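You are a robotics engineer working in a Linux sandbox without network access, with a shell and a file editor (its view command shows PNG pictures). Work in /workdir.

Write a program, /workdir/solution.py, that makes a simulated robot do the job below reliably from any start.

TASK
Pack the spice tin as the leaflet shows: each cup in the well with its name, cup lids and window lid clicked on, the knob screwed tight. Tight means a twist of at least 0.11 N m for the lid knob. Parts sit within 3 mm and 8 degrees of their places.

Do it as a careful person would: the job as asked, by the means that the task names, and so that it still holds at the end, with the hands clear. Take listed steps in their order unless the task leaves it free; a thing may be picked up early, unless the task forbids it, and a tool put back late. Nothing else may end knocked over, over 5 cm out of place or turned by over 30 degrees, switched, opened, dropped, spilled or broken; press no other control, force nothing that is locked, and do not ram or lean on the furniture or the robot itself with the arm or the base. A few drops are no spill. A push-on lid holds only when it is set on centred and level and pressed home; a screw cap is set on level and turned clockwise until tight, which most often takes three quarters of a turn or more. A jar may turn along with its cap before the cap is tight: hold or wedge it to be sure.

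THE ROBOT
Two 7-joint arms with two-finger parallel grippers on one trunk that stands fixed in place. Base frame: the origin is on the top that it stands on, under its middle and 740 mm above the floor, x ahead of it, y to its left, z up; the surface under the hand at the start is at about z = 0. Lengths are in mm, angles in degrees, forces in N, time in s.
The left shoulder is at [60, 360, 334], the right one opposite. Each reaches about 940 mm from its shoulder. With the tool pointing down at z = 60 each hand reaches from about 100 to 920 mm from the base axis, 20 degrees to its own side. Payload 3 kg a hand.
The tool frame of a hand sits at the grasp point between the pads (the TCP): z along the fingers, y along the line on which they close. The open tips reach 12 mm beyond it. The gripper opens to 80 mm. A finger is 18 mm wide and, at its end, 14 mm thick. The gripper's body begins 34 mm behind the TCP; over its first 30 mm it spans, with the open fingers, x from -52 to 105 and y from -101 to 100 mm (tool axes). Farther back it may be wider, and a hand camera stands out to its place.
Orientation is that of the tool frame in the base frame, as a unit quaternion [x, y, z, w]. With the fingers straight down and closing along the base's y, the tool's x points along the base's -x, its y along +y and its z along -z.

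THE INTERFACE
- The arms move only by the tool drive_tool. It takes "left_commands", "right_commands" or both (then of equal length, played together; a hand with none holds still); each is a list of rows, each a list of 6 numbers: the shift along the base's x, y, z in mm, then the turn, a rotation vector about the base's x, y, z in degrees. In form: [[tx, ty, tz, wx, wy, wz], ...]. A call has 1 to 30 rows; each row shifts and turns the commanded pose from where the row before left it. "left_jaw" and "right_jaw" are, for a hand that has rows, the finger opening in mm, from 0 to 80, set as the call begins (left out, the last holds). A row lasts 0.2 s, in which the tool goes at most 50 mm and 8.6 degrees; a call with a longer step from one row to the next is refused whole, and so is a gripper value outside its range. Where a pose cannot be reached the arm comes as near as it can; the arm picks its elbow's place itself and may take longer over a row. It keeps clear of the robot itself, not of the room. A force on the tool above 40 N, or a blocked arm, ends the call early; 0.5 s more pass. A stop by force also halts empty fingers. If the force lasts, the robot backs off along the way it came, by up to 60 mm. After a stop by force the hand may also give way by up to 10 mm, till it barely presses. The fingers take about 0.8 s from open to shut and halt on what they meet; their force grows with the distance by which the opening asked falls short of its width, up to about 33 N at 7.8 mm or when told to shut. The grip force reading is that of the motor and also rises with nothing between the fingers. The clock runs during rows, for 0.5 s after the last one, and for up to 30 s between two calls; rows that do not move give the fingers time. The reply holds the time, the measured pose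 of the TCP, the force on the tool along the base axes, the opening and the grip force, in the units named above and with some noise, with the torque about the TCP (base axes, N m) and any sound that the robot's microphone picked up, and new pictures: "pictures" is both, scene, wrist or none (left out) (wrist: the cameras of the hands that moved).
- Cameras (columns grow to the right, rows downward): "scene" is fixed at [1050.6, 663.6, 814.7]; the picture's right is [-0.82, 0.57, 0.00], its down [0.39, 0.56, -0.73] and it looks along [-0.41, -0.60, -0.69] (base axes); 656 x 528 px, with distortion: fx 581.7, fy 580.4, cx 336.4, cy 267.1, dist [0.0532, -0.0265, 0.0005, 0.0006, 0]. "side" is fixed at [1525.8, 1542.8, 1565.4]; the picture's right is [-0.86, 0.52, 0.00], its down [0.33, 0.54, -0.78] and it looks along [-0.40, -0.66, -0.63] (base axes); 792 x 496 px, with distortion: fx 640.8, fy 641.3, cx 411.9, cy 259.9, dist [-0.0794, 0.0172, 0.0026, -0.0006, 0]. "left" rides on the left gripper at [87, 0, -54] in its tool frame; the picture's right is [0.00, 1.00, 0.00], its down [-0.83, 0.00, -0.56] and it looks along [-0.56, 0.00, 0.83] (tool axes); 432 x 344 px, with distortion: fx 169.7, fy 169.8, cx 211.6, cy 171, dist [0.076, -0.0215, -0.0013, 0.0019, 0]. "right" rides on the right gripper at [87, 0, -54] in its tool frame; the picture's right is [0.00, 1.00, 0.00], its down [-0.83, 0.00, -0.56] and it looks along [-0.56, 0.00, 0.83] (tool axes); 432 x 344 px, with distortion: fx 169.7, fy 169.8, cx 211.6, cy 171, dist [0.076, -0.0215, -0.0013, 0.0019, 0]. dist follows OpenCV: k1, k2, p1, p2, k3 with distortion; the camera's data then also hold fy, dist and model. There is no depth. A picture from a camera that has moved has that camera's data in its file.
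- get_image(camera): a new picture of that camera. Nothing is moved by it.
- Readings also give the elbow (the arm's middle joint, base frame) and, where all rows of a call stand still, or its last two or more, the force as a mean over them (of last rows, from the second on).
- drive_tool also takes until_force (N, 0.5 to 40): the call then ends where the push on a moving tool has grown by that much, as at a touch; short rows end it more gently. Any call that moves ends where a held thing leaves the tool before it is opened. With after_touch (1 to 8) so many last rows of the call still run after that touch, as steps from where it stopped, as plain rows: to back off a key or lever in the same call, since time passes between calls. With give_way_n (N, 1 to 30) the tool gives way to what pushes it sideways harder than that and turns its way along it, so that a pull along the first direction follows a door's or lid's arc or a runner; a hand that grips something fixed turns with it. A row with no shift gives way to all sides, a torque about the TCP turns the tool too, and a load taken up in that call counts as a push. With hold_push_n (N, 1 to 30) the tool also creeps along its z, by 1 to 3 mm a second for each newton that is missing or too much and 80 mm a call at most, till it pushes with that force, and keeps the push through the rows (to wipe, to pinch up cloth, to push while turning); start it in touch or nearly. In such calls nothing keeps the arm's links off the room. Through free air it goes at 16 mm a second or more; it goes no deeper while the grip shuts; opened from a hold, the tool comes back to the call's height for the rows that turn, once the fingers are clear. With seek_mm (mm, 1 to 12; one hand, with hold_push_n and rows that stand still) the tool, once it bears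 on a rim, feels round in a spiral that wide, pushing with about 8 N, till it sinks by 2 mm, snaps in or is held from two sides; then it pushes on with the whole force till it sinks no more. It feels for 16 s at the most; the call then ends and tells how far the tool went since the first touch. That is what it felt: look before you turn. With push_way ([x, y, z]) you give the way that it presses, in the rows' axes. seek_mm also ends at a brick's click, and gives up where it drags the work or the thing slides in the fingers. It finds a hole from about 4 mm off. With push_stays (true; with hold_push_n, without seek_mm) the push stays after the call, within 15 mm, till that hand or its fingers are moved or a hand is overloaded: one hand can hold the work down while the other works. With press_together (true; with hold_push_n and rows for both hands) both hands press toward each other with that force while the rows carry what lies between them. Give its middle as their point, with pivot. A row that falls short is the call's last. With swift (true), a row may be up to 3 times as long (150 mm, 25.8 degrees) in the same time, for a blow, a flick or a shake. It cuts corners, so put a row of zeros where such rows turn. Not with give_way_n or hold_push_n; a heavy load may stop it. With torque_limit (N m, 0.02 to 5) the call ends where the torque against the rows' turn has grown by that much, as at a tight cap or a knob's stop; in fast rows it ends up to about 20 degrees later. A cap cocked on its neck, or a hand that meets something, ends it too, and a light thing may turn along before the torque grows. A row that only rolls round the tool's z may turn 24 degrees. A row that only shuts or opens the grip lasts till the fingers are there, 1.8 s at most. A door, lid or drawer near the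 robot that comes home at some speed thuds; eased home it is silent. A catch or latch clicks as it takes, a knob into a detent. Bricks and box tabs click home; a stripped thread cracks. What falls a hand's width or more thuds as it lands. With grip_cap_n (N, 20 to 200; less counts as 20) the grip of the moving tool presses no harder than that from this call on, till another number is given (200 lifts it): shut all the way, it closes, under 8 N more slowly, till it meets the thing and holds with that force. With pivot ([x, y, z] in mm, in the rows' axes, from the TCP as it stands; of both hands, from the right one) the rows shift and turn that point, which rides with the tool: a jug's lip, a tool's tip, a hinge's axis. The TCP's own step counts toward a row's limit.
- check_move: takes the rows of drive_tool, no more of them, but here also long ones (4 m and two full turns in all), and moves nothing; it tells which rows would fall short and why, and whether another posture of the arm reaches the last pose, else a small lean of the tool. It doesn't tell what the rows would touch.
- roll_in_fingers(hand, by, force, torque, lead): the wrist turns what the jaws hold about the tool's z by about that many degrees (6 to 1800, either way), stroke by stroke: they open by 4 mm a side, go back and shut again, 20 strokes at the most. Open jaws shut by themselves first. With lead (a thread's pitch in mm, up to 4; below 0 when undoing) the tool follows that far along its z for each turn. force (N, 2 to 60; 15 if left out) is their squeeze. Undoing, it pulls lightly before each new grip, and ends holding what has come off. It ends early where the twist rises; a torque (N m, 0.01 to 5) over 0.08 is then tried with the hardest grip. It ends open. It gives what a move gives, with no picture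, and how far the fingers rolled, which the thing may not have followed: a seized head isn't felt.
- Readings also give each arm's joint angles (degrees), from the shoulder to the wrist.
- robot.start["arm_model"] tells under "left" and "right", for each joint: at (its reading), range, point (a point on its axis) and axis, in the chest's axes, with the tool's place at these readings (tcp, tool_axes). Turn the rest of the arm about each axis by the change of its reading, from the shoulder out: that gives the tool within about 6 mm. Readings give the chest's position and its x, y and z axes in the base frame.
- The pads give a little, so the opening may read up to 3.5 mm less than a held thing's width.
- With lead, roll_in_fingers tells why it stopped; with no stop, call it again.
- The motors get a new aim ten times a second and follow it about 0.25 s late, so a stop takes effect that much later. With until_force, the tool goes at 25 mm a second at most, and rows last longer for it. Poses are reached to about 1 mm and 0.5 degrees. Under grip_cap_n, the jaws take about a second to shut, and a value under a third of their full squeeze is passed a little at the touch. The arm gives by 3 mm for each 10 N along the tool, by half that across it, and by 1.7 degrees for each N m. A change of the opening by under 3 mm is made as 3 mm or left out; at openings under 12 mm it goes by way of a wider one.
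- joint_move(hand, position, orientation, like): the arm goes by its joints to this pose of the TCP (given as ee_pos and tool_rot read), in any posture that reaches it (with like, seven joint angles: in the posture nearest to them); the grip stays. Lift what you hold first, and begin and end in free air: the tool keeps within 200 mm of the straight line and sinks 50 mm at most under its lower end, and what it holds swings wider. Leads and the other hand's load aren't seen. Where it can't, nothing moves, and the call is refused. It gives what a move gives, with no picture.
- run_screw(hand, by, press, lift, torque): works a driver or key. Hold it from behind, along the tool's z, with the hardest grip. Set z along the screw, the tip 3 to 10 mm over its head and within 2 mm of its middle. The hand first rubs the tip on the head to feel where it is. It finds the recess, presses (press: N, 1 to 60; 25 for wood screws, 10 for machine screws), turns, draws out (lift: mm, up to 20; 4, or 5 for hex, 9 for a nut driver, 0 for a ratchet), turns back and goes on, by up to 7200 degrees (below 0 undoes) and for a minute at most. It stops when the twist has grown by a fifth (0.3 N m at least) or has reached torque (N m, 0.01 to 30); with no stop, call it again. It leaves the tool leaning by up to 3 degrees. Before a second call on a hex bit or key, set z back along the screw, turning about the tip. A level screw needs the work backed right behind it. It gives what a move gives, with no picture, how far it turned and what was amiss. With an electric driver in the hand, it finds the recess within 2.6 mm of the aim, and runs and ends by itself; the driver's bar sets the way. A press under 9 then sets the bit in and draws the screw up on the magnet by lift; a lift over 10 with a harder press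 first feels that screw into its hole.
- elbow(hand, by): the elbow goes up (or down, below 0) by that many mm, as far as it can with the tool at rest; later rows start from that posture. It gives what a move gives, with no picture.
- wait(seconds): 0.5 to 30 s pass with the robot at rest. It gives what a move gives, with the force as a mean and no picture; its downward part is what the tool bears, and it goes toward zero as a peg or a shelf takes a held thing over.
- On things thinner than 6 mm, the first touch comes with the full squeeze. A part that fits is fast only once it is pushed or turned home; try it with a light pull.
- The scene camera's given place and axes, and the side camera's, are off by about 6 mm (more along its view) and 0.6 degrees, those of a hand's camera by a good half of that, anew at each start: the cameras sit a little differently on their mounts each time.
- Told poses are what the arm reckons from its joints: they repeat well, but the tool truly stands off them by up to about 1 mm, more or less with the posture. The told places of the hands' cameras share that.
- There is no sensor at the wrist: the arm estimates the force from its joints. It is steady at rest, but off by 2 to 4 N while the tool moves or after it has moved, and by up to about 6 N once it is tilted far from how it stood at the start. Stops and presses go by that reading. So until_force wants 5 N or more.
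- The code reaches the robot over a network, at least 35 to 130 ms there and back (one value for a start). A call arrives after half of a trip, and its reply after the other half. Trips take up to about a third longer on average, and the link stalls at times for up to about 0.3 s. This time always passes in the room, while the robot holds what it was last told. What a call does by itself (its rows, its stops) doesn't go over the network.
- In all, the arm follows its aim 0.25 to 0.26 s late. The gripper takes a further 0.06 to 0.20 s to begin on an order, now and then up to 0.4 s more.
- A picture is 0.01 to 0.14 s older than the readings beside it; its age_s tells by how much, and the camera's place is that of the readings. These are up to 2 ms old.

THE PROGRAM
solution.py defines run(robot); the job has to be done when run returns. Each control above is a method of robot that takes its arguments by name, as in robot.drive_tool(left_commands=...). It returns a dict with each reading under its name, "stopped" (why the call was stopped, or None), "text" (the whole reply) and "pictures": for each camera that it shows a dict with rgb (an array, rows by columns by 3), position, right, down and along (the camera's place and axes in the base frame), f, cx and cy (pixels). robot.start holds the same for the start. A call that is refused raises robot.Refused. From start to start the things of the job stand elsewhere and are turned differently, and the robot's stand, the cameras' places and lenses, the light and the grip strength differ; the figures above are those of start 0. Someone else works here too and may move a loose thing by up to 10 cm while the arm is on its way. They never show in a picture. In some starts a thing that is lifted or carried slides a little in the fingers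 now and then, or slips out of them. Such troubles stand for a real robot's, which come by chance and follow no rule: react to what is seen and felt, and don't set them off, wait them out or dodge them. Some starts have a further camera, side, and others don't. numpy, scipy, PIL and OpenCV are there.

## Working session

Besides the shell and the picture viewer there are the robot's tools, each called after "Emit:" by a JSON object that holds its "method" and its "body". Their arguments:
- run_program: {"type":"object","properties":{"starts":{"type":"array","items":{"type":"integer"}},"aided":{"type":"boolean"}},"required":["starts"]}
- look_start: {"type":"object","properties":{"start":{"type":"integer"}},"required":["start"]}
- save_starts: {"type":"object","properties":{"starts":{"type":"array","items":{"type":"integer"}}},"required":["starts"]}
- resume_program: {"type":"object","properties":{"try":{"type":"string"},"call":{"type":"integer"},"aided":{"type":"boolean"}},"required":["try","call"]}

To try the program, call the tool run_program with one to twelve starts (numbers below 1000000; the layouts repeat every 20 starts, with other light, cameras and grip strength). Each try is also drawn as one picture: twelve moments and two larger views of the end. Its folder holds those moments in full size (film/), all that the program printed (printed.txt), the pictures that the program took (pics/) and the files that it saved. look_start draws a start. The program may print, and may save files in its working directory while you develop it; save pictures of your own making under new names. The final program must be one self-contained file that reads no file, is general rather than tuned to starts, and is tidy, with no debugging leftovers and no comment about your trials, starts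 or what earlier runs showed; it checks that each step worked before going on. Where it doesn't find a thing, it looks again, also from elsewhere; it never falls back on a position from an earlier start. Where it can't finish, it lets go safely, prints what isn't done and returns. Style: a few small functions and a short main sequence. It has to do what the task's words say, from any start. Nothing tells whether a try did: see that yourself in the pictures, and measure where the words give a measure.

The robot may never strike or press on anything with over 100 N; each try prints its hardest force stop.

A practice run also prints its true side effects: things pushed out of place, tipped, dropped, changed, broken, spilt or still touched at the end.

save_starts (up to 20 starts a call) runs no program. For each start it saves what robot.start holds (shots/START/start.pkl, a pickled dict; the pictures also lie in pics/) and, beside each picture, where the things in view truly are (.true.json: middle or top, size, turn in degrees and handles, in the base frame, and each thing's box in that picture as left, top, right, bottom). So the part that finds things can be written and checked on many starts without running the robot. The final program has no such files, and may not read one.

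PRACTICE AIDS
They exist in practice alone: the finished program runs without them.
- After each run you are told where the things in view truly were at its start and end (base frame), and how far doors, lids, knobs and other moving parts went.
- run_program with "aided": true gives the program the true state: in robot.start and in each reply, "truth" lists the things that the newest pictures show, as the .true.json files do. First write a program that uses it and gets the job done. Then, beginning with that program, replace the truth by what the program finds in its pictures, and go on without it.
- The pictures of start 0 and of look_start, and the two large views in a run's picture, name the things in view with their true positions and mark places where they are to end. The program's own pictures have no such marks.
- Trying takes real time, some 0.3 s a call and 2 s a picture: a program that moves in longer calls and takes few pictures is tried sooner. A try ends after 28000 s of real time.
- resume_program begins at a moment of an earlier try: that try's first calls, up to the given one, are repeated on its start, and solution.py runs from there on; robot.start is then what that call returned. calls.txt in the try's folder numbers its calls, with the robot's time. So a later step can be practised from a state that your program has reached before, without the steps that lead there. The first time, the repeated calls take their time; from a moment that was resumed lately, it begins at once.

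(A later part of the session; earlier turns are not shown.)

```bash
cd /workdir && cat src/e_bench.py; sed -n 1,200p src/f_steps.py
```

```text
# ---------------------------------------------------------------- what stands where

class Bench:
    """The two arms and what they have seen: the tin, what is packed in it, and the loose things."""

    def __init__(self, robot):
        self.arms = self.left, self.right = Arm(robot, "left"), Arm(robot, "right")
        self.tin, self.packed, self.middle = None, {}, 0.0
        self.things, self.overviews, self.tried = [], [], []

    def filled(self):
        return [name for name in SPICES if name in self.packed]

    def note_packed(self, key, kind, where):
        self.packed[key] = Thing(kind, key, np.linalg.inv(self.tin) @ where)

    def home(self, arm):
        return hand_pose([470, arm.side * max(360, arm.side * self.middle + 380), 330], 0)

    def park(self, arm):
        if np.abs(arm.tool - self.home(arm)).max() > 15:
            self.travel(arm, self.home(arm))

    def other(self, arm):
        return self.right if arm is self.left else self.left

    def use(self, arm):
        self.park(self.other(arm))
        arm.border = abs(self.home(self.other(arm))[1, 3]) - 230
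        return arm

    def inward(self, point):
        """The nearest point that is well away from the leaflet and the table's ends."""
        return np.clip(point, [460, self.middle - 420], [900, self.middle + 420])

    def in_the_open(self, point):
        return (self.inward(point) == point).all()

    def travel(self, arm, goal, **options):
        """Goes above the things to a pose, and turns the hand only well away from the table's borders."""
        path = [straightened(arm.tool), straightened(goal)]
        if apart(*path) > 60 or abs(arm.wrist(goal) - arm.wrist(arm.tool)) > 25:
            path[1:1] = [nudged(end, [*(self.inward(end[:2, 3]) - end[:2, 3]), 0]) for end in path]
        way = np.vstack([np.linspace(start[:2, 3], end[:2, 3], 20) for start, end in zip(path, path[1:])])
        low = arm.held and max(tilt_of(arm.tool), tilt_of(goal)) < 27 and self.beside_tin(way, arm.berth(goal)).all()
        level = arm.low_level() if low else TRAVEL + 15 * ("window lid" in self.packed)
        path = path[int(tilt_of(arm.tool) <= FREE_LEAN):] + [goal] * int(tilt_of(goal) > FREE_LEAN)
        arm.rise(level)
        arm.lift_elbow()
        arm.go(*[raised(end, max(end[2, 3], level)) for end in path], within=8, **options)

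    def beside_tin(self, points, margin):
        return np.linalg.norm(points - self.tin[:2, 3], axis=-1) > TIN_RADIUS + margin

    def bring(self, arm, goal):
        """Carries the held thing toward a pose over the tin, low and over bare table as far as it can."""
        size = arm.held.kind.radius
        spots = np.array([(x, self.middle + y) for x in range(480, 721, 20) for y in range(-400, 401, 20)])
        low, high = (np.linspace(np.tile(end[:2, 3], (len(spots), 1)), spots, 30) for end in (arm.tool, goal))
        cost = np.where(self.beside_tin(low, arm.berth(goal) + 5).all(0), 0, np.inf)
        for way, weight in ((low, 1), (high, 2)):
            risky = ~self.beside_tin(way, size)
            for thing in self.things:
                risky |= np.linalg.norm(way - thing.pose[:2, 3], axis=-1) < thing.kind.radius + size
            cost += np.linalg.norm(way[-1] - way[0], axis=1) * (weight + 6 * risky.mean(0))
        stop = arm.upright([*spots[cost.argmin()], 0], arm.wrist(goal))
        if size < 50 and cost.min() < np.inf and arm.reaches(stop):
            self.travel(arm, stop)

    def look_from(self, arm, tool, **options):
        self.travel(arm, tool, rest=2, **options)
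        return arm.look()

    def notice(self, view):
        """Brings the list of loose things up to date with a picture; returns those that it shows."""
        view.hide(drum(self.tin, TIN_RADIUS + 2, TIN_RIM + 3))
        found = [thing for thing in find_things(view, self.things) if apart(thing.pose, self.tin) > TIN_RADIUS]

        def gone(thing):
            plain = view.shows(drum(thing.pose, min(thing.kind.radius, 60), thing.kind.height)).all()
            return plain and view.slant(thing.pose[:3, 3]) < 0.75 or any(
                apart(thing.pose, other.pose) < 25 and other.score > thing.score - 0.15 for other in found)

        self.things = distinct([thing for thing in self.things if not gone(thing)] + found)
        return [thing for thing in found if thing in self.things]

    def overview(self, arm, outward=False):
        """Pictures of the table on this arm's side of the tin, ahead or toward the table's end."""
        if outward:
            stations = [(x, y, 230, -85, 0) for x, y in ((620, 170), (620, 340), (620, 480), (400, 480), (400, 300))]
        else:
            stations = [(620, y, 215, 0, 0) for y in (100, 290, 480)] + [(440, y, 225, 0, 20) for y in (480, 270)]
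        for x, y, z, wrist, lean in stations:
            position = [x, self.middle + arm.side * y, z]
            tool = arm.upright(position, wrist) if outward else hand_pose(position, 0, lean)
            yield self.look_from(self.use(arm), tool, jaw=80)

    def survey(self, arm, outward=False):
        for view in self.overview(arm, outward):
            self.overviews.append(view)
            self.notice(view)
        trace('survey', [(t.name, t.pose[:2, 3].round(), round(float(t.score), 2)) for t in self.things])  #DBG

    def recall(self, name):
        """The loose thing of this name that is next to take, or None; looks over the table again if none is known."""
        for arm, outward in [(arm, outward) for outward in (False, True) for arm in self.arms[::-1]] + [(None, None)]:
            known = [thing for thing in self.things if thing.name == name]
            if known:
                best = max(thing.score for thing in known)
                return min((thing for thing in known if thing.score > best - 0.12),
                           key=lambda thing: apart(thing.pose, self.tin))
            if arm:
                self.survey(arm, outward)
        return None

    def off_table(self, points):
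        return np.min([view.off_table(points) for view in self.overviews], axis=0)

    def clearance(self, tool, opening, taken=None):
        """How far the hand at this pose stays from the tin's wall and from all parts but one."""
        points = carry(tool, hand_points(opening))
        outward = np.linalg.norm(points[:, :2] - self.tin[:2, 3], axis=1) - TIN_RADIUS
        gaps = [np.maximum(outward - 1 if self.beside_tin(tool[:2, 3], 0) else -outward - 3, points[:, 2] - TIN_RIM)]
        parts = [(thing.kind, thing.pose) for thing in self.things if thing is not taken]
        for kind, where in parts + [(thing.kind, self.tin @ thing.pose) for thing in self.packed.values()]:
            for x, y, radius, height in kind.body * int(apart(where, tool) < 250):
                offset = points - carry(where, np.array([x, y, height]))
                gaps.append(np.maximum(np.linalg.norm(offset[:, :2], axis=1) - radius, offset[:, 2]))
        return np.min(gaps)

    def hidden(self, tool, thing):
        """Whether the tin's wall stands between the camera of a hand at this pose and a thing beside it."""
        sight = np.linspace(carry(tool, CAMERA), thing.pose[:3, 3] + [0, 0, thing.kind.height / 2], 30)
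        return self.beside_tin(sight[-1, :2], 0) and (~self.beside_tin(sight[:, :2], 0) & (sight[:, 2] < TIN_RIM + 8)).any()

    def intrusion(self, tool):
        """How far the hand at this pose stands out toward the leaflet or beyond the table's ends."""
        points = carry(tool, hand_points(60))
        points = points[(points[:, 0] < 420) | (np.abs(points[:, 1] - self.middle) > 480)]
        points[:, 0] = np.minimum(points[:, 0], 560)
        return self.off_table(points).max() if len(points) else 0.0

    def tin_outline(self, view, tin):
        """The edges that the tin shows from above, with what is packed in it so far."""
        def shown(key):
            return moved(self.packed[key].kind.tops[0], self.packed[key].pose)

        if "window lid" in self.packed:
            return shown("window lid")
        if "inner lid" in self.packed:
            inside = [shown("inner lid")]
        else:
            inside = [shown(name + " lid" if name + " lid" in self.packed else name) for name in self.filled()]
            inside.append(label_outline(view, tin, self.filled()))
        return np.vstack([TIN_OUTLINE, seen_inside(view, tin, np.vstack(inside))])

    def tin_guesses(self, view):
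        """Groups of poses that the tin may have, the likeliest first."""
        yield around(self.tin, 3)
        if "inner lid" not in self.packed and (guess := find_open_tin(view, self.filled())) is not None:
            yield around(guess, 3)
        rings = ((107.7, 84.7), WINDOW_SEAT + 14.7) if "window lid" in self.packed else ((105.2,), TIN_RIM)
        for _, middle in find_rings(view, *rings, least=0.3)[:2]:
            yield [pose(middle, yaw_of(self.tin) + turn) for turn in sorted(range(-28, 29, 4), key=abs)]

    def track(self, view):
        """Finds the tin in a picture, where it was or elsewhere; tells whether it did."""
        spreads = (5, 5, 0, 0, 0, 3 * ("window lid" not in self.packed))
        fits = []
        for guesses in self.tin_guesses(view):
            fits += [fit([view], self.tin_outline(view, guess), guess, spreads) for guess in guesses]
            tin, quality = max(fits, key=lambda result: result[1])
            if quality > 0.55:
                break
        trace('  track', tin[:2, 3], round(yaw_of(tin), 1), round(quality, 2), 'first', round(fits[0][1], 2), round(apart(fits[0][0], tin), 1))  #DBG
        if quality > 0.45:
            self.tin = tin
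        return quality > 0.45


def find_tin(bench, arm):
    """Looks for the empty tin, first in the middle of the table and then beside it."""
    for x, y in ((540, -40), (640, -40), (540, 200), (540, -200), (440, 0)):
        tin = find_open_tin(bench.look_from(arm, hand_pose([x, y, 290], 0, 10), jaw=80))
        if tin is not None:
            return tin
    raise Trouble("the tin is not to be seen")


def true_up(bench, arm):
    """Learns the error of this arm's camera mount from the labels in the empty tin."""
    for attempt in range(3):
        if bench.tin is None or attempt:
            bench.tin = find_tin(bench, bench.use(arm))
            bench.middle = bench.middle or bench.tin[1, 3]
        bench.use(arm)
        views = []
        for wrist, z in ((-90, 135), (-25, 190), (45, 108), (115, 190), (180, 108)):
            tool = arm.upright([*bench.tin[:2, 3], z], wrist)
            views.append(bench.look_from(arm, nudged(tool, [*(35 * along(hand_yaw(tool))), 0]), jaw=80))
        try:
            arm.mount, bench.tin = calibrate(views)
            return
        except Trouble:
            continue
    raise Trouble(f"the {arm.name} camera could not be trued up on the tin's labels")


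# ---------------------------------------------------------------- taking and putting down

@dataclass
class Step:
    """One part to be packed."""
    key: str        # what it is called once it is in
    kind: Kind
    wanted: str     # the name of the loose thing
    base: str       # the packed part that it rests on, or None for the tin itself
    seat: np.ndarray  # its pose on that base
    entry: float    # the height over the seat at which it may first touch


@dataclass
class Grip:
    arm: Arm
    tool: np.ndarray
    opening: float
    width: float
    plain: bool     # whether the part can be packed as it is held
    blame: int = 12  # what it counts against a like grip that this one was tried


def seat_pose(bench, step):
    return bench.tin @ (bench.packed[step.base].pose if step.base else np.eye(4)) @ step.seat


def seat_turns(bench, step, seat):
    """The turns about its seat's axis with which a part may go in, the best first."""
    if step.kind is SCOOP:
        return [0]
    if step.kind is INNER_LID:
        return [0, 180]
    if apart(seat, bench.tin) < 30:
        return sorted(range(0, 360, 60), key=lambda turn: abs(wrap(yaw_of(seat) + turn)))
    outward = heading(seat[:2, 3] - bench.tin[:2, 3]) - yaw_of(seat)
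    return [outward + turn for turn in ((0, 180) if step.kind is CUP else (0, 25, -25, 180))]


def setting_pose(bench, step, arm, grip, seat):
    """The pose of the tool that holds the part on its seat, or None where this arm cannot."""
    for turn in seat_turns(bench, step, seat):
        tool = seat @ pose([0, 0], turn) @ np.linalg.inv(grip)
        if arm.reaches(tool):
            return tool
    return None


def grip_choices(thing):
    """Ways to take a thing: the tool's pose, the opening before and after, and how awkward it is."""
    kind = thing.kind
    ways = [(kind.grip, turn, kind.opening, kind.width, 0) for turn in range(0, 360, 180 if kind is SCOOP else 10)]
    if kind is SCOOP:
        ways += [((15, 0, kind.grip[2]), half + askew, 30 + 0.6 * abs(askew), kind.width, 10 + abs(askew))
                 for half in (0, 180) for askew in (0, -15, 15, -25, 25, -35, 35, -43, 43)]
        ways += [((0, 0, kind.grip[2]), turn, 80, 75, 60) for turn in (90, 270)]
    for point, turn, opening, width, awkward in ways:
        for lean, rise in [(0, 0), (25, 2.5)] + [(0, 2.5), (0, 5)] * int(thing.pose[2, 3] > 2):
            tool = hand_pose(carry(thing.pose, np.array(point)) + [0, 0, rise], yaw_of(thing.pose) + turn, lean)
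            crooked = np.degrees(abs(tool[:3, 1] @ thing.pose[:3, 2]))
            if crooked < 12:
                yield tool, opening, width, awkward + (lean or 6 * rise) + 2 * round(crooked)


def held_pose(thing, tool):
    """A thing's pose in the axes of the tool once the fingers have shut on it and turned it their way."""
    askew, where = hand_yaw(tool) - yaw_of(thing.pose), thing.pose
    if thing.kind.round:
        where = where @ pose([0, 0], askew)
    elif thing.kind is SCOOP:
        where = pose(tool[:2, 3], wrap(askew, 90)) @ pose(-tool[:2, 3]) @ where
    held = np.linalg.inv(tool) @ where
    held = nudged(np.eye(4), [0, 0, 0, np.degrees(np.arctan(held[1, 2] / held[2, 2])), 0, 0]) @ held
    return nudged(held, [0, -held[1, 3], 0])


def choose_grip(bench, step, thing, tried=()):
    """The grip that keeps the hand clear of everything, needs no second one if it can, and was not tried."""
    best, seat = (np.inf, None), seat_pose(bench, step)
    for tool, opening, width, awkward in grip_choices(thing):
        arms = [arm for arm in bench.arms if arm.reaches(tool)]
        clearance = bench.clearance(tool, opening, thing) if arms else 0
        if clearance < 2.5:
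            continue
        cost = awkward + 4 * bench.intrusion(tool) - 3 * min(clearance, 15)
        cost += 20 * bench.hidden(nudged(tool, [0, 0, 20]), thing)
        for arm in arms:
            plain = not awkward and setting_pose(bench, step, arm, held_pose(thing, tool), seat) is not None
            blame = sum(old.blame for old in tried if old.arm is arm and abs(arm.wrist(old.tool) - arm.wrist(tool)) < 25)
            best = min(best, (cost + arm.strain(tool) + blame + 70 * (not plain), Grip(arm, tool, opening, width, plain)),
                       key=lambda choice: choice[0])
    if best[1] is None:
        raise Trouble(f"no hand can get at the {thing.kind.name}")
    return best[1]


def take(bench, thing, grip):
    """Comes down to a thing, looks once more and shuts the fingers; tells whether they hold it."""
    arm, kind = grip.arm, thing.kind
    above = max(grip.tool[2, 3] + 12, thing.pose[2, 3] + kind.height + 22)
    arm.go(raised(grip.tool, above), step=14, rest=2, jaw=grip.opening)
    where, quality = locate(arm.look(), kind, thing.pose, kind.outlines[-1:])
    trace('  second', (where - thing.pose)[:2, 3], round(wrap(yaw_of(where) - yaw_of(thing.pose)), 1), round(quality, 2))  #DBG
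    if bench.hidden(arm.tool, thing):
        where = thing.pose
    elif quality < 0.42:
        return False
    tool, thing.pose = where @ np.linalg.inv(thing.pose) @ grip.tool, where
    arm.go(raised(tool, above), within=0.5)
    short = arm.feel_to(tool[2, 3], step=3.5)
    trace('  take', thing.name, tool[:3, 3], 'short', round(short, 1), arm.tool[:3, 3])  #DBG
    if short > 2:
        return False
    arm.grip = held_pose(thing, arm.tool)
    return arm.shut_on(thing, grip.width)


def free_spots(bench, arm):
    """Places on the table, near and roomy ones first, where the held thing is out of the way and easy to take."""
    size = arm.held.kind.radius
    nearest, margin = (560, 100) if arm.held.kind is KNOB else (440, size + 25)

    def room(spot):
        return min([apart(spot, thing.pose) - thing.kind.radius - size for thing in bench.things] + [45])

    def free(spot):
        return room(spot) > 20 and apart(spot, bench.tin) > 235 and not bench.off_table(drum(spot, margin, 0)).any()

    spots = [pose([x, bench.middle + y]) for x in range(nearest, 730, 20) for y in range(-460, 461, 20)]
    return sorted(filter(free, spots), key=lambda spot: apart(spot, arm.tool) + apart(spot, bench.tin) - 10 * room(spot))


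def aside_poses(bench, arm, step=None):
    """The poses at which the tool can set the held thing on the table; with a step, so that it can be packed from there."""
    kind, seat = arm.held.kind, step and seat_pose(bench, step)
    for spot in free_spots(bench, arm):
        where = pose(spot[:2, 3], yaw_of(seat if step and kind is SCOOP else arm.tool @ arm.grip))
        tools = [where @ pose([0, 0], turn) @ np.linalg.inv(arm.grip) for turn in sorted(range(-160, 181, 20), key=abs)]
        tools = [tool for tool in tools if arm.reaches(tool) and bench.clearance(tool, 80) > 8
                 and bench.intrusion(tool) < 10 and (tilt_of(tool) < 10 or bench.in_the_open(wrist_point(tool)))]
        if tools and (not step or choose_grip(bench, step, Thing(kind, "", tools[0] @ arm.grip)).plain):
            yield tools[0]


def put_aside(bench, arm, step=None):
    """Sets the held thing down on a free place of the table."""
    thing = arm.held
    for tool in chain(aside_poses(bench, arm, step), aside_poses(bench, arm)):
        trace('  aside', tool[:3, 3], round(tilt_of(tool)))  #DBG
        bench.travel(arm, tool)
        if arm.feel_to(tool[2, 3] - 3, step=4) < 11:
            arm.let_go(min(80, arm.opening + 14))
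            bench.things.append(Thing(thing.kind, thing.name, tool @ arm.grip))
            return
    raise Trouble(f"there is no free place for the {thing.kind.name}")


def fetch(bench, step):
    """Finds the step's part, looks at it again from close by and takes it; returns the arm that holds it."""
    for _ in range(12):
        thing = bench.recall(step.wanted)
        if thing is None:
            raise Astray(bench.right, Thing(step.kind, step.wanted, bench.tin))
        first = choose_grip(bench, step, thing, bench.tried)
        bench.tried.append(first)
        arm = bench.use(first.arm)
        view = bench.look_from(arm, raised(first.tool, step.kind.hover), jaw=80)
        seen = [other for other in bench.notice(view) if other.name == thing.name and apart(other.pose, thing.pose) < 15]
        trace(' fetch', step.key, arm.name, 'yaw', round(hand_yaw(first.tool)), 'plain', first.plain, thing.pose[:2, 3], [(t.pose[:2, 3], round(float(t.score), 2)) for t in seen])  #DBG
        if not seen:
            bench.things = [other for other in bench.things if other is not thing]
            bench.notice(bench.look_from(arm, raised(arm.tool, 230)))
            continue
        thing = seen[0]
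        grip = choose_grip(bench, step, thing, bench.tried[:-1])
        if grip.arm is not arm or abs(arm.wrist(grip.tool) - arm.wrist(first.tool)) > 35:
            continue
        arm.go(raised(grip.tool, arm.tool[2, 3]), jaw=grip.opening)
        if take(bench, thing, grip):
            bench.things.remove(thing)
            if grip.plain:
                return arm
            put_aside(bench, arm, step)
    raise Trouble(f"the {step.kind.name} could not be taken")


# ---------------------------------------------------------------- packing

def check_hold(arm, view):
    """Measures how the part lies in the fingers now, and hides it in the view; tells whether it was seen."""
    kind, expected = arm.held.kind, arm.tool @ arm.grip
    how = (3, 0.1, 0.7, 0, 1, 0), (2.5, 1.5, 1, 0.6)
    where, quality = fit([view], kind.outlines[-1], expected, *how)
    if quality < 0.55:
        slides = [expected @ pose([x, 0, z]) for z in (0, -3) for x in (0, -4, 4)]
        where, quality = best_fit([view], kind.outlines[-1:], slides, *how)
    slid = np.linalg.norm((where - expected)[:3, 3]) > 2
    trace('  hold', (np.linalg.inv(expected) @ where)[:3, 3], 'tilt', round(tilt_of(where), 1), round(quality, 2))  #DBG
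```

```bash
cd /workdir && sed -n 200,621p src/f_steps.py
```

```text
    trace('  hold', (np.linalg.inv(expected) @ where)[:3, 3], 'tilt', round(tilt_of(where), 1), round(quality, 2))  #DBG
    if quality > (0.5 if slid else 0.65):
        arm.grip = np.linalg.inv(arm.tool) @ where
    where = arm.tool @ arm.grip
    if kind.radius < 50:
        view.hide(drum(where, kind.radius + 1, kind.height) if kind is not SCOOP else
                  carry(where, np.array([(x, y, z) for x in (-39, 39) for y in (-10, 10) for z in (0, 14)])))
    else:
        for yaw in range(0, 360, 15):
            view.hide(carry(where, np.array([[*(radius * along(yaw + turn)), z] for radius in kind.rings[0]
                                             for turn in (-8, 8) for z in (-1, kind.rings[1] + 1)])))
    return quality > (0.5 if slid else 0.3)


def find_base(bench, step, view):
    """Measures anew the packed part that the step's part rests on."""
    if step.base:
        base = bench.packed[step.base]
        spreads = (2, 2, 0, 0, 0, 2 * (not base.kind.round))
        where, quality = best_fit([view], base.kind.tops, [bench.tin @ base.pose], spreads, (1, 0.8, 0.6))
        trace('  base', (np.linalg.inv(bench.tin) @ where - base.pose)[:2, 3], round(quality, 2))  #DBG
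        if quality > 0.4:
            bench.note_packed(step.base, base.kind, where)


def aim(bench, step, arm):
    """Holds the part over its seat and measures both; returns the tool's pose that seats it, or None."""
    hold_seen = False
    for height in (0, 0, 80, 0, 160, 0):
        tool = setting_pose(bench, step, arm, arm.grip, seat_pose(bench, step))
        if tool is None:
            break
        if arm.tool[2, 3] < arm.low_level() and bench.beside_tin(arm.tool[:2, 3], 0):
            bench.bring(arm, tool)
        view = bench.look_from(arm, raised(tool, step.kind.hover + height))
        hold_seen |= check_hold(arm, view)
        if bench.track(view) and hold_seen:
            find_base(bench, step, view)
            tool = setting_pose(bench, step, arm, arm.grip, seat_pose(bench, step))
            if tool is not None and not height and apart(tool, arm.tool) < 10:
                return tool
    return None


def set_in(arm, step, tool):
    """Lowers the part onto its seat; tells whether it got down there."""
    lowest = BODY_OVER_RIM if step.kind is CUP else 0
    arm.go(raised(tool, arm.tool[2, 3]))
    if arm.feel_to(tool[2, 3] + step.entry, step=5) > 3:
        return False
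    arm.go(nudged(tool, [0, 0, step.entry]), within=0.4)
    trace('  entry', arm.tool[:3, 3] - tool[:3, 3])  #DBG
    arm.sounds = ""
    arm.feel_to(max(tool[2, 3] - 4, lowest), step=1.4)
    gap = arm.tool[2, 3] - max(tool[2, 3], lowest)
    trace('  set', tool[:3, 3], 'gap', round(gap, 1), arm.tool[:3, 3], arm.push, arm.sounds)  #DBG
    return gap < (2 if step.kind is CUP else 3.2)


def press_home(arm):
    """Pushes in small steps till the lid is heard to snap; tells whether it did."""
    for _ in range(14):
        if "snap" in arm.sounds or "click" in arm.sounds:
            return True
        if arm.push > 31:
            break
        arm.drive([[0, 0, -1.5, 0, 0, 0]])
        trace('   press', arm.tool[:3, 3], arm.push, arm.sounds)  #DBG
    return False


def screw_tight(arm):
    """Turns the knob clockwise till a fresh grip turns it no more; takes it off if it jams early or runs free."""
    arm.ease()
    knob, arm.held, turned = arm.held, None, 0.0
    for _ in range(6):
        gained = arm.roll(720, KNOB_TWIST)
        turned += gained
        trace('   roll', turned, arm.tool[:3, 3], arm.stopped)  #DBG
        tight = "rose to the torque" in arm.stopped and gained < 30
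        if tight and turned > KNOB_THREAD / 2:
            return True
        if tight or turned > 2 * KNOB_THREAD:
            break
    arm.roll(-min(turned, KNOB_THREAD) - 360, 2 * KNOB_TWIST)
    if not arm.shut_on(knob, KNOB.width):
        raise Astray(arm, knob)
    arm.pull_free()
    return False


def look_round(bench, arm, spot, heights):
    """Pictures of a spot from several sides, the first one with the hand turned as it is."""
    first = arm.wrist(arm.tool)
    way = -70 if first > 45 else 70
    tools = [arm.upright([*spot, z], first + way * turn) for turn, z in zip((0, 1, 2), heights)]
    return [bench.look_from(arm, tool) for tool in tools if arm.reaches(tool)]


def accept(bench, step, where, quality):
    """Notes the part as packed if it was seen well and lies on its seat; tells whether it does."""
    seat, points = seat_pose(bench, step), step.kind.tops[0][:, :3]
    shift = carry(where, points).mean(0) - carry(seat, points).mean(0)
    rise = np.abs(carry(where, points) - carry(seat, points))[:, 2].max()
    turn = wrap(yaw_of(where) - yaw_of(seat), 360 if step.kind is SCOOP else 180) * (not step.kind.round)
    trace('  inspect', step.key, shift, 'rise', round(rise, 1), 'turn', round(turn, 1), round(quality, 2))  #DBG
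    if quality > 0.45 and rise < 3.2 and np.linalg.norm(shift[:2]) < 3.2 and abs(turn) < 6:
        bench.note_packed(step.key, step.kind, nudged(seat, [*shift[:2], 0, 0, 0, turn]))
    return step.key in bench.packed


def fasten(bench, step, arm):
    """Makes the part fast on its seat and lets it go; tells whether it is packed."""
    thing, kind, seat = arm.held, step.kind, seat_pose(bench, step)
    thing.pose = arm.tool @ arm.grip
    if kind in LOOSE_FITS:
        arm.let_go(arm.opening + (7 if kind is CUP else 11))
        views = look_round(bench, arm, seat[:2, 3], (kind.hover, kind.hover + 10))
        if not accept(bench, step, *locate_freely(views, kind, [seat])):
            raise Astray(arm, thing)
        return True
    if not (screw_tight(arm) if kind is KNOB else press_home(arm)):
        return False
    arm.let_go(kind.width + 12)
    bench.note_packed(step.key, kind, seat)
    return True


def put_in(bench, step, arm):
    """Brings the held part to its seat and makes it fast; if that fails twice, sets it on the table again."""
    for _ in range(2):
        tool = aim(bench, step, arm)
        if tool is None:
            break
        if set_in(arm, step, tool) and fasten(bench, step, arm):
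            return
        trace('AGAIN', step.key)  #DBG
    trace('ASIDE', step.key)  #DBG
    put_aside(bench, arm, step)
    if step.kind is KNOB:
        raise Astray(arm, bench.things.pop())


# ---------------------------------------------------------------- what has gone astray

def look_down(bench, arm, near):
    """Pictures of the table near a pose, one after the other from four sides."""
    spot = np.clip(near[:2, 3], [430, bench.middle - 450], [700, bench.middle + 450])
    for wrist, z in ((0, 210), (80, 190), (160, 190), (-80, 190)):
        yield bench.look_from(bench.use(arm), arm.upright([*spot, z], wrist), jaw=80)


def examine(bench, arm, thing, spot, floors=(0,), window=20):
    """Looks at a spot aslant from all round; returns the pose in which the part may rest there, and how well it fits."""
    arm = min(bench.arms, key=lambda other: apart(spot, pose(other.shoulder)) - 99 * (other is arm))
    views = []
    for wrist in (-90, 0, 90, 180):
        tool = arm.upright(spot[:3, 3] + [0, 0, 125], wrist) @ pose([40, 0])
        tool[:2, 3] = bench.inward(tool[:2, 3])
        if arm.reaches(tool):
            views.append(bench.look_from(bench.use(arm), tool, jaw=80))
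    views = [view for view in views if view.shows(drum(spot, 20, 20)).all()]
    where, quality = tipped_pose(views, thing, spot[:2, 3], floors, window) if views else (None, 0)
    report(thing)  #DBG
    trace('TIPPED', spot[:3, 3], len(views), where is not None and (carry(where, np.array([0, 0, thing.kind.height / 2])), where[:3, 2]), round(quality, 2))  #DBG
    return where, quality


def find_standing(bench, step, arm, thing):
    """The pose of a fallen part that looks as if it stood on the table, as a cup on its head does; or None."""
    known = [other for other in bench.things if other.kind is thing.kind]
    for view in look_down(bench, arm, thing.pose):
        report(thing)  #DBG
        for new in bench.notice(view):
            if new.kind is thing.kind and all(apart(new.pose, other.pose) > 15 for other in known):
                known.append(new)
                plain = new.name == thing.name and thing.kind is not SCOOP
                where, quality = (new.pose, 1) if plain else examine(bench, arm, thing, new.pose)
                if quality > 0.4 and (new.name == thing.name or where[2, 2] < 0):
                    bench.things.remove(new)
                    return where
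    return None


def find_aslant(bench, step, arm, thing):
    """The pose of a part that has fallen into the tin or onto another, or None; notes it if it is on its seat."""
    bench.use(arm).rise(step.kind.hover)
    arm.let_go(80)
    views = look_round(bench, arm, thing.pose[:2, 3], [step.kind.hover + 20] * 3)
    if not views:
        return None
    report(thing)  #DBG
    bench.track(views[0])
    others = [bench.tin @ other.pose for other in bench.packed.values() if other.kind is thing.kind]
    where, quality = search(views, thing.kind, thing.pose, others + [other.pose for other in bench.things])
    trace('FOUND', where[:3, 3], 'tilt', round(tilt_of(where)), round(quality, 2))  #DBG
    if quality < 0.58 or thing.kind is SCOOP and where[2, 3] < 8:
        return None
    if thing.kind is SCOOP: trace('  hollow', [round(float(hollowness([view], where)), 2) for view in views])  #DBG
    if thing.kind in LOOSE_FITS and (thing.kind is not SCOOP or hollowness(views, where) > HOLLOW):
        accept(bench, step, where, quality)
    return where


def spots_in(bench, view, thing):
    """The places on the table, the window lid or its stud where a picture shows an unknown thing like this part."""
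    for other in bench.things:
        view.hide(drum(other.pose, 10 if other.kind is SCOOP else other.kind.radius, other.kind.height))
    floors = [(0, TIN_RADIUS + 5, np.inf)] + [(WINDOW_TOP, 15, TIN_RADIUS), (STUD_FOOT, 0, 10)] * (thing.kind is KNOB)
    for floor, inner, outer in floors:
        for middle in patches(view, thing, floor + thing.kind.height / 2):
            spot = pose([*middle, floor])
            on_table = (view.off_table(drum(spot, thing.kind.radius + 15, 0)) == 0).mean() > 0.4
            if inner <= apart(spot, bench.tin) < outer and (floor or on_table):
                yield spot, [floor], 20


def resting_places(bench, arm, thing):
    """Where a tipped part may lie: near where it fell, in or on the tin, and all over the table."""
    for view in look_down(bench, arm, thing.pose):
        yield from spots_in(bench, view, thing)
    if thing.kind is CUP:
        yield bench.tin, range(4, 48, 4), 80
    for view in chain(look_down(bench, arm, bench.tin), *(bench.overview(other) for other in bench.arms)):
        yield from spots_in(bench, view, thing)


def find_tipped(bench, step, arm, thing):
    """The pose of a cup, a scoop or the knob, however it lies, or None."""
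    tried, best = [], (None, 0.28)
    for spot, floors, window in resting_places(bench, arm, thing) if thing.kind in RESTING_TILTS else ():
        if all(np.abs(spot - other).max() > 12 for other in tried):
            tried.append(spot)
            best = max(best, examine(bench, arm, thing, spot, floors, window), key=lambda result: result[1])
        if best[1] > 0.4:
            break
    return best[0]


def find_astray(bench, step, arm, thing, doubtful):
    """The pose of a part that has gone astray; doubtful tells that the last one found gave no grip."""
    if thing.kind is KNOB:
        finders = [find_tipped]
    elif doubtful:
        finders = [find_standing, find_tipped, find_aslant]
    elif bench.beside_tin(thing.pose[:2, 3], 0):
        finders = [find_standing, find_aslant, find_tipped]
    else:
        finders = [find_aslant, find_standing, find_tipped]
    for finder in finders:
        where = finder(bench, step, arm, thing)
        if where is not None:
            return where
    raise Trouble(f"the {thing.kind.name} that went astray is not to be found")


def leans(kind):
    return (-30, -15, 0, 15, 30) + (40, 50) * (kind is KNOB)


def tipped_holds(thing):
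    """The poses of the tool that can hold a tipped part, each with its lean and the width between the fingers."""
    kind, axis = thing.kind, thing.pose[:3, 2]
    height, back, width = {CUP: (18, 6, CUP.width), SCOOP: (6.5, 9, 75),
                           KNOB: (-4.5, 0, 17) if axis[2] < -0.9 else (21, 0, KNOB.width)}[kind]
    if kind is SCOOP:
        yaws = yaw_of(thing.pose) + np.array([90, 270])
    else:
        yaws = heading(axis) + np.arange(0, 360, 180 if abs(axis[2]) < 0.9 else 15)
    holds = list(product(yaws, leans(kind), [back], [width]))
    if kind is CUP and abs(axis[2]) < 0.2:
        holds += product(yaws + 90, [0], (6, 14, 21), [CUP.height])
    for yaw, lean, back, width in holds:
        tool = hand_pose(carry(thing.pose, np.array([0, 0, height])), yaw, lean) @ pose([0, 0, -back])
        rise = max(lowest_point(kind, thing.pose) + lowest_level(lean) - tool[2, 3], 0)
        if rise < 10:
            yield nudged(tool, [0, 0, rise]), lean, width


def set_downs(bench, thing, tool):
    """The poses over a spot at which the tool sets down a tipped part held so, each with a cost, the best first.

    Which end of a cup is which does not show in the tin, so from there it is only laid on the table.
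    """
    choices, wanted = [], 90 * (thing.kind is CUP and not bench.beside_tin(thing.pose[:2, 3], 0))
    for lean in leans(thing.kind):
        where = hand_pose([0, 0, 0], 0, lean) @ np.linalg.inv(tool) @ thing.pose
        tilt, height = np.degrees(np.arccos(np.clip(where[2, 2], -1, 1))), -lowest_point(thing.kind, where)
        drop = max(lowest_level(lean) - height, 0)
        cost = 2 * max(abs(tilt - wanted), 10) + 2 * drop + abs(lean) / 5
        choices.append((cost, hand_pose([0, 0, height + drop], 0, lean)))
    return sorted(choices, key=lambda choice: choice[0])


def righting_grip(bench, thing):
    """The grip from which leaning the hand best rights a tipped part."""
    choices = []
    for tool, lean, width in tipped_holds(thing):
        opening = min(80, width + 14)
        clearance = bench.clearance(tool, opening)
        cost = set_downs(bench, thing, tool)[0][0] + abs(lean) / 5 + 4 * bench.intrusion(tool) - 5 * min(clearance, 10)
        cost += 300 * (lean != 0 and not bench.in_the_open(wrist_point(tool)))
        cost += sum(5 * old.blame for old in bench.tried if np.abs(old.tool - tool)[:3, :3].max() < 0.3
                    and apart(old.tool, tool) < 5)
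        choices += [(cost + arm.strain(tool), Grip(arm, tool, opening, width, False))
                    for arm in bench.arms if arm.reaches(tool) and clearance > 1]
    if not choices:
        raise Trouble(f"no hand can get at the fallen {thing.kind.name}")
    return min(choices, key=lambda choice: choice[0])[1]


def take_tipped(bench, thing):
    """Tries to take a tipped part; returns the arm, which reckons that it holds it as it is to be set down."""
    grip = righting_grip(bench, thing)
    bench.tried.append(grip)
    arm = bench.use(grip.arm)
    trace('  right', arm.name, grip.tool[:3, 3], 'yaw', round(hand_yaw(grip.tool)), 'lean', round(tilt_of(grip.tool)), grip.width)  #DBG
    bench.travel(arm, grip.tool, jaw=grip.opening)
    arm.go(nudged(grip.tool, [0, 0, thing.kind.radius + 20]), step=14, within=0.7, rest=2)
    if arm.feel_to(grip.tool[2, 3], step=3.5) < 2 and arm.shut_on(thing, grip.width):
        for _, last in set_downs(bench, thing, arm.tool):
            arm.grip = np.linalg.inv(last)
            if next(aside_poses(bench, arm), None) is not None:
                break
    return arm


def take_aslant(bench, step, thing):
    """Tries to take a part that lies in the tin or on another; returns the arm."""
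    grip = choose_grip(bench, step, thing, bench.tried)
    bench.tried.append(grip)
    bench.travel(bench.use(grip.arm), raised(grip.tool, step.kind.hover + 10), jaw=grip.opening)
    take(bench, thing, grip)
    return grip.arm


def recover(bench, step, arm, thing):
    """Sees to it that a part that has gone astray sits on its seat or stands on the table."""
    misses = 0
    for _ in range(10):
        thing.pose = find_astray(bench, step, arm, thing, doubtful=misses % 3 == 2)
        upright = thing.pose[2, 2] > 0.7
        if step.key in bench.packed:
            return
        if thing.pose[2, 2] > 0.99 and thing.pose[2, 3] < 3:
            bench.things.append(thing)
            return
        ordinary = upright and thing.kind is not KNOB
        arm = take_aslant(bench, step, thing) if ordinary else take_tipped(bench, thing)
        misses = 0 if arm.held else misses + 1
        if arm.held:
            if thing.kind is KNOB and upright and thing.pose[2, 3] > WINDOW_TOP + 5 and fasten(bench, step, arm):
                return
            arm.pull_free()
            put_aside(bench, arm, step if ordinary else None)
            thing = bench.things.pop()
    raise Trouble(f"the {thing.kind.name} that went astray could not be stood up")


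# ---------------------------------------------------------------- the job

def pack(bench, step):
    """Packs the step's part, with new tries where something goes wrong."""
    astray, hindrances, bench.tried = None, 0, []
    for _ in range(12):
        try:
            if astray:
                recover(bench, step, astray.arm, astray.thing)
                astray = None
            for arm in bench.arms:
                if arm.held:
                    put_aside(bench, arm, step)
            if step.key not in bench.packed:
                put_in(bench, step, fetch(bench, step))
            if step.key in bench.packed:
                return
        except Astray as event:
            astray = event
        except OutOfReach as trouble:
            hindrances += 1
            if hindrances > 3:
                raise
            print(f"Trying another way, as {trouble}.")
            for grip in bench.tried[-1:]:
                grip.blame = 1000
    raise Trouble(f"the {step.kind.name} does not go into its place")


def leaflet():
    """The steps in the order of the leaflet."""
    steps = [Step(name, CUP, name, None, well_pose(np.eye(4), name), 12) for name in SPICES]
    steps += [Step(name + " lid", CUP_LID, "cup lid", name, pose([0, 0, CUP_LID_SEAT]), 9) for name in SPICES]
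    steps += [Step("inner lid", INNER_LID, "inner lid", None, pose([0, 0, TIN_LEDGE]), 28)]
    steps += [Step(name + " scoop", SCOOP, "scoop", "inner lid", pose([0, side * CRADLE_OFFSET, INNER_PLATE]), 9)
              for name, side in (("first", -1), ("second", 1))]
    steps += [Step("window lid", WINDOW_LID, "window lid", None, pose([0, 0, WINDOW_SEAT]), 14)]
    return steps + [Step("knob", KNOB, "knob", "window lid", pose([0, 0, KNOB_START]), 14)]


def clear_away(bench):
    """Sets down what a hand still holds and takes both hands away."""
    for arm in sorted(bench.arms, key=lambda arm: arm.tool[2, 3]):
        try:
            if arm.held:
                put_aside(bench, arm)
            bench.park(arm)
        except (Trouble, arm.robot.Refused) as trouble:
            print("While clearing away:", trouble)


def run(robot):
    bench, steps = Bench(robot), leaflet()
    try:
        for arm in bench.arms:
            true_up(bench, arm)
            bench.survey(arm)
        for step in steps:
            pack(bench, step)
    except (Trouble, robot.Refused) as trouble:
        print(f"Stopped: {trouble}.")
        print("Not done:", ", ".join(step.key for step in steps if step.key not in bench.packed))
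    clear_away(bench)
```

```bash
cd /workdir && sed -n 235,275p runs/047_start56/trace.txt | cut -c1-260; cat dev/tiptest.py; cat dev/wrap.py
```

```text
[642 p115 1009s]   second [0.1 0. ] 0.0 0.87
[647 p115 1015s]   take window lid [520.1 162.   29. ] short 0.2 [519.6 162.4  29.2]
[648 p115 1016s]   width 19.2
[651 p116 1022s]   hold [-0.   0.4 -0.2] tilt 1.1 0.91
[651 p116 1022s]   track [521.1 -90. ] 90.4 0.66 first 0.65 0.0
[654 p116 1026s]   entry [-0.   0.2 13.9]
[655 p116 1029s]   set [520.6 -90.2 101.4] gap 1.1 [520.2 -90.2 102.5] -0.9 
[656 p116 1030s]    press [520.2 -90.3 102.4] 3.1 
[657 p116 1030s]    press [520.2 -90.3 102.3] 5.9 
[658 p116 1031s]    press [520.3 -90.5 102.2] 9.8 
[659 p116 1032s]    press [520.4 -90.6 102.2] 12.0 
[660 p116 1033s]    press [520.4 -90.7 102.2] 14.0 
[661 p116 1033s]    press [519.9 -90.4 101.1] 16.7 snap
[667 p117 1044s]  fetch knob right yaw 0 plain True [ 330.3 -497.4] [(array([ 329.3, -497.7]), 0.86)]
[669 p117 1047s] STOP stopped in row 6 (right hand): the arm was blocked (forearm on something outside); the commanded pose is now the measured one 1
[672 p118 1050s]  fetch knob right yaw -30 plain True [ 329.3 -497.7] [(array([ 329. , -497.7]), 0.9)]
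[675 p119 1054s]   second [-0.1 -0.1] 0.0 0.95
[677 p119 1057s]   take knob [ 328.9 -497.7   22. ] short 0.5 [ 329.1 -497.9   22.5]
[678 p119 1058s]   width 28.2
[683 p120 1069s]   hold [ 0.2 -0.   0.3] tilt 0.7 0.89
[683 p120 1069s]   track [520.6 -90.2] 90.4 0.86 first 0.86 0.0
[683 p120 1069s]   base [0. 0.] 0.87
[686 p120 1072s]   entry [ 0.3 -0.  14.3]
[687 p120 1075s]   set [520.8 -90.3 124.9] gap -0.3 [520.9 -90.2 124.6] 0.1 
[688 p120 1128s]    roll 720.0 [521.6 -91.  122.6] 
[689 p120 1181s]    roll 1440.0 [520.4 -90.9 120.8] 
[690 p120 1194s]    roll 1442.0 [520.5 -90.9 120.9] the twist at the wrist rose to the torque asked for
[693 p120 1200s] END 19 1

# ======== injected tipping (development only)
_fetch = fetch
def _drop(bench, arm, xy, lean, z):
    arm.rise(150)
    for xy in [xy] + [s[:2, 3] for s in free_spots(bench, arm)[:60]]:
        options = [hand_pose([*xy, z], yaw, lean) for yaw in range(0, 360, 15)]
        options = [t for t in options if (arm.reaches(t) or abs(lean) <= 46 and arm.reaches(hand_pose([*xy, z], hand_yaw(t), 30 * np.sign(lean))) and abs(wrap(heading(-t[:2, 2]) - arm.bearing(t))) < 100
                   and np.linalg.norm(wrist_point(t) - arm.shoulder) < 770)
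                   and bench.in_the_open(wrist_point(t)) and bench.intrusion(t) < 10 and bench.clearance(t, 70) > 4]
        if options: break
    tool = min(options, key=arm.strain)
    bench.travel(arm, tool); arm.lift_elbow(); arm.go(tool, step=10)
    thing, arm.held = arm.held, None
    thing.pose = pose([*arm.tool[:2, 3], 20])
    arm.drive([STILL] * 4, jaw=min(80, arm.opening + 20))
    trace('INJECT', thing.name, arm.tool[:3, 3], lean)
    raise Astray(arm, thing)

def _special(bench, step, tools, opening, width):
    thing = bench.recall(step.wanted)
    arm = bench.use(bench.left if thing.pose[1, 3] > 0 else bench.right)
    thing = [o for o in bench.notice(bench.look_from(arm, arm.upright([*thing.pose[:2, 3], 125], 0), jaw=80)) if o.name == thing.name and apart(o.pose, thing.pose) < 15][0]
    ok = [t for t in tools(thing) if arm.reaches(t) and bench.clearance(t, opening, thing) > 2 and bench.intrusion(t) < 10 and (tilt_of(t) < 5 or bench.in_the_open(wrist_point(t)))]
    tool = min(ok, key=arm.strain)
    bench.travel(arm, tool, jaw=opening); arm.go(nudged(tool, [0, 0, 40]), step=14, within=0.7); arm.feel_to(tool[2, 3], step=3.5)
    arm.grip = np.linalg.inv(arm.tool) @ thing.pose
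    assert arm.shut_on(thing, width)
    bench.things.remove(thing)
    return arm

def fetch(bench, step):
    if step.key not in _TIPS: return _fetch(bench, step)
    first, lean, z, here = _TIPS.pop(step.key)
    try:
        if step.kind is SCOOP:
            arm = _special(bench, step, lambda t: [hand_pose([*t.pose[:2, 3], 18], yaw_of(t.pose) + a, first) @ pose([0, 0, -2]) for a in (90, 270)], 80, 75)
        elif step.kind is CUP_LID:
            arm = _special(bench, step, lambda t: [nudged(hand_pose([*t.pose[:2, 3], 16], a, -30), [*(6.5 * along(a + 180)), 0]) for a in range(0, 360, 15)], 70, 52)
        elif step.kind is CUP:
            arm = _special(bench, step, lambda t: [hand_pose([*t.pose[:2, 3], 18], a, first) @ pose([0, 0, -8]) for a in range(0, 360, 15)], 66, 51)
        else:
            arm = _fetch(bench, step)
        _drop(bench, arm, arm.tool[:2, 3].copy() if here else free_spots(bench, arm)[0][:2, 3], lean, z)
    except (ValueError, IndexError, AssertionError) as e:
        trace('NOINJECT', step.key, repr(e))
        for arm in bench.arms:
            if arm.held: put_aside(bench, arm, step)
        return _fetch(bench, step)

_TIPS = {'salt': (-30, 45, 70, True),
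         'first scoop': (-15, 45, 30, True), 'second scoop': (-30, 70, 60, False), 'knob': (0, 50, 45, False)}


# ======== development wrapper
import pickle as _pk, time as _tm, traceback as _tb
np.set_printoptions(suppress=True, linewidth=200, precision=1, legacy='1.25')
_LOG, _STATE = [], dict(n=0, t=0.0, pic=0, last={}, bench=None)
_OUT = open('trace.txt', 'w')
def trace(*a):
    head = f"[{_STATE['n']} p{_STATE['pic'] - 1} {_STATE['t']:.0f}s]"
    print(head, *a, file=_OUT, flush=True)
    if a[0].strip().isupper(): print(head, *a)
def report(thing):
    tr = _LOG[-1]['truth'] or []
    same = [t for t in tr if (t['name'] == thing.name + ' cup' if thing.kind is CUP else t['name'].endswith(thing.kind.name) or (thing.kind is KNOB and 'knob' in t['name']))]
    same.sort(key=lambda t: np.hypot(*(t['centre'][:2] - thing.pose[:2, 3])))
    trace('FELL', [(t['name'], t['centre'], t['tilt'], t['foot_top_z']) for t in same[:1]], 'tin', _STATE['bench'].tin[:2, 3])
class _Proxy:
    def __init__(s, r): s.r = r; s.start = r.start; s.Refused = r.Refused; _STATE['last'].update(r.start)
    def __getattr__(s, name):
        def call(**kw):
            rep = getattr(s.r, name)(**kw); _STATE['n'] += 1
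            _STATE['last'].update({k: v for k, v in rep.items() if k != 'pictures'}); _STATE['t'] = _STATE['last']['time']
            if name == 'get_image':
                cam = kw['camera']; b = _STATE['bench']; arm = b and getattr(b, cam, None)
                _LOG.append(dict(cam=cam, n=_STATE['n'], pic=rep['pictures'][cam], truth=rep.get('truth'), state={k: v for k, v in _STATE['last'].items() if k not in ('pictures', 'arm_model', 'truth', 'text')},
                                 mount=arm and arm.mount.copy(), held=arm and arm.held and arm.held.kind.name, grip=arm and arm.grip, tin=b and b.tin, packed=b and {k: v.pose for k, v in b.packed.items()}, tag=''))
                _STATE['pic'] += 1
            elif rep.get('stopped') and not any(k in rep['stopped'] for k in ('as much as was asked', 'left the tool', 'rose to the torque')): trace('STOP', rep['stopped'][:150], rep.get('stops so far'))
            if rep.get('heard') and rep['heard'] not in ('snap', 'thud'): trace('HEARD', rep['heard'])
            return rep
        return call
_run, _init = run, Bench.__init__
def _init2(self, robot): _init(self, robot); _STATE['bench'] = self
Bench.__init__ = _init2
def run(robot):
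    try: _run(_Proxy(robot))
    except Exception: _tb.print_exc(); raise
    finally: _pk.dump(_LOG, open('log.pkl', 'wb')); trace('END', len(_STATE['bench'].packed), _STATE['last'].get('stops so far') or '')
```

```bash
cd /workdir && ls -la runs/047_start56 runs/047_start56/* | head -40; grep -n -E "^ *(66[2-9]|67[0-6])" runs/047_start56/calls.txt | cut -c1-900
```

```text
-rw-r--r-- 1 agent agent   15684 Jan  1  1970 runs/047_start56/calls.txt
-rw-r--r-- 1 agent agent 1115239 Jan  1  1970 runs/047_start56/film.png
-rw-r--r-- 1 agent agent    1474 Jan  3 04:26 runs/047_start56/printed.txt
-rw-r--r-- 1 agent agent   91244 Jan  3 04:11 runs/047_start56/solution.py
-rw-r--r-- 1 agent agent   16975 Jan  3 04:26 runs/047_start56/trace.txt

runs/047_start56:
total 1232
drwxr-xr-x  2 agent agent    4096 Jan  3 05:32 .
drwxr-xr-x 82 agent agent    4096 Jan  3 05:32 ..
-rw-r--r--  1 agent agent   15684 Jan  1  1970 calls.txt
-rw-r--r--  1 agent agent 1115239 Jan  1  1970 film.png
-rw-r--r--  1 agent agent    1474 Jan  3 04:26 printed.txt
-rw-r--r--  1 agent agent   91244 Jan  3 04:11 solution.py
-rw-r--r--  1 agent agent   16975 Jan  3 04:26 trace.txt
662:662 1034.2 s drive_tool
663:663 1036.0 s drive_tool
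664:664 1037.2 s drive_tool
665:665 1040.6 s drive_tool
666:666 1044.2 s drive_tool
667:667 1044.2 s get_image
668:668 1045.6 s drive_tool
669:669 1047.4 s drive_tool
670:670 1048.6 s drive_tool
671:671 1050.2 s drive_tool
672:672 1050.2 s get_image
673:673 1051.5 s drive_tool
674:674 1054.1 s drive_tool
675:675 1054.1 s get_image
676:676 1054.9 s drive_tool
```

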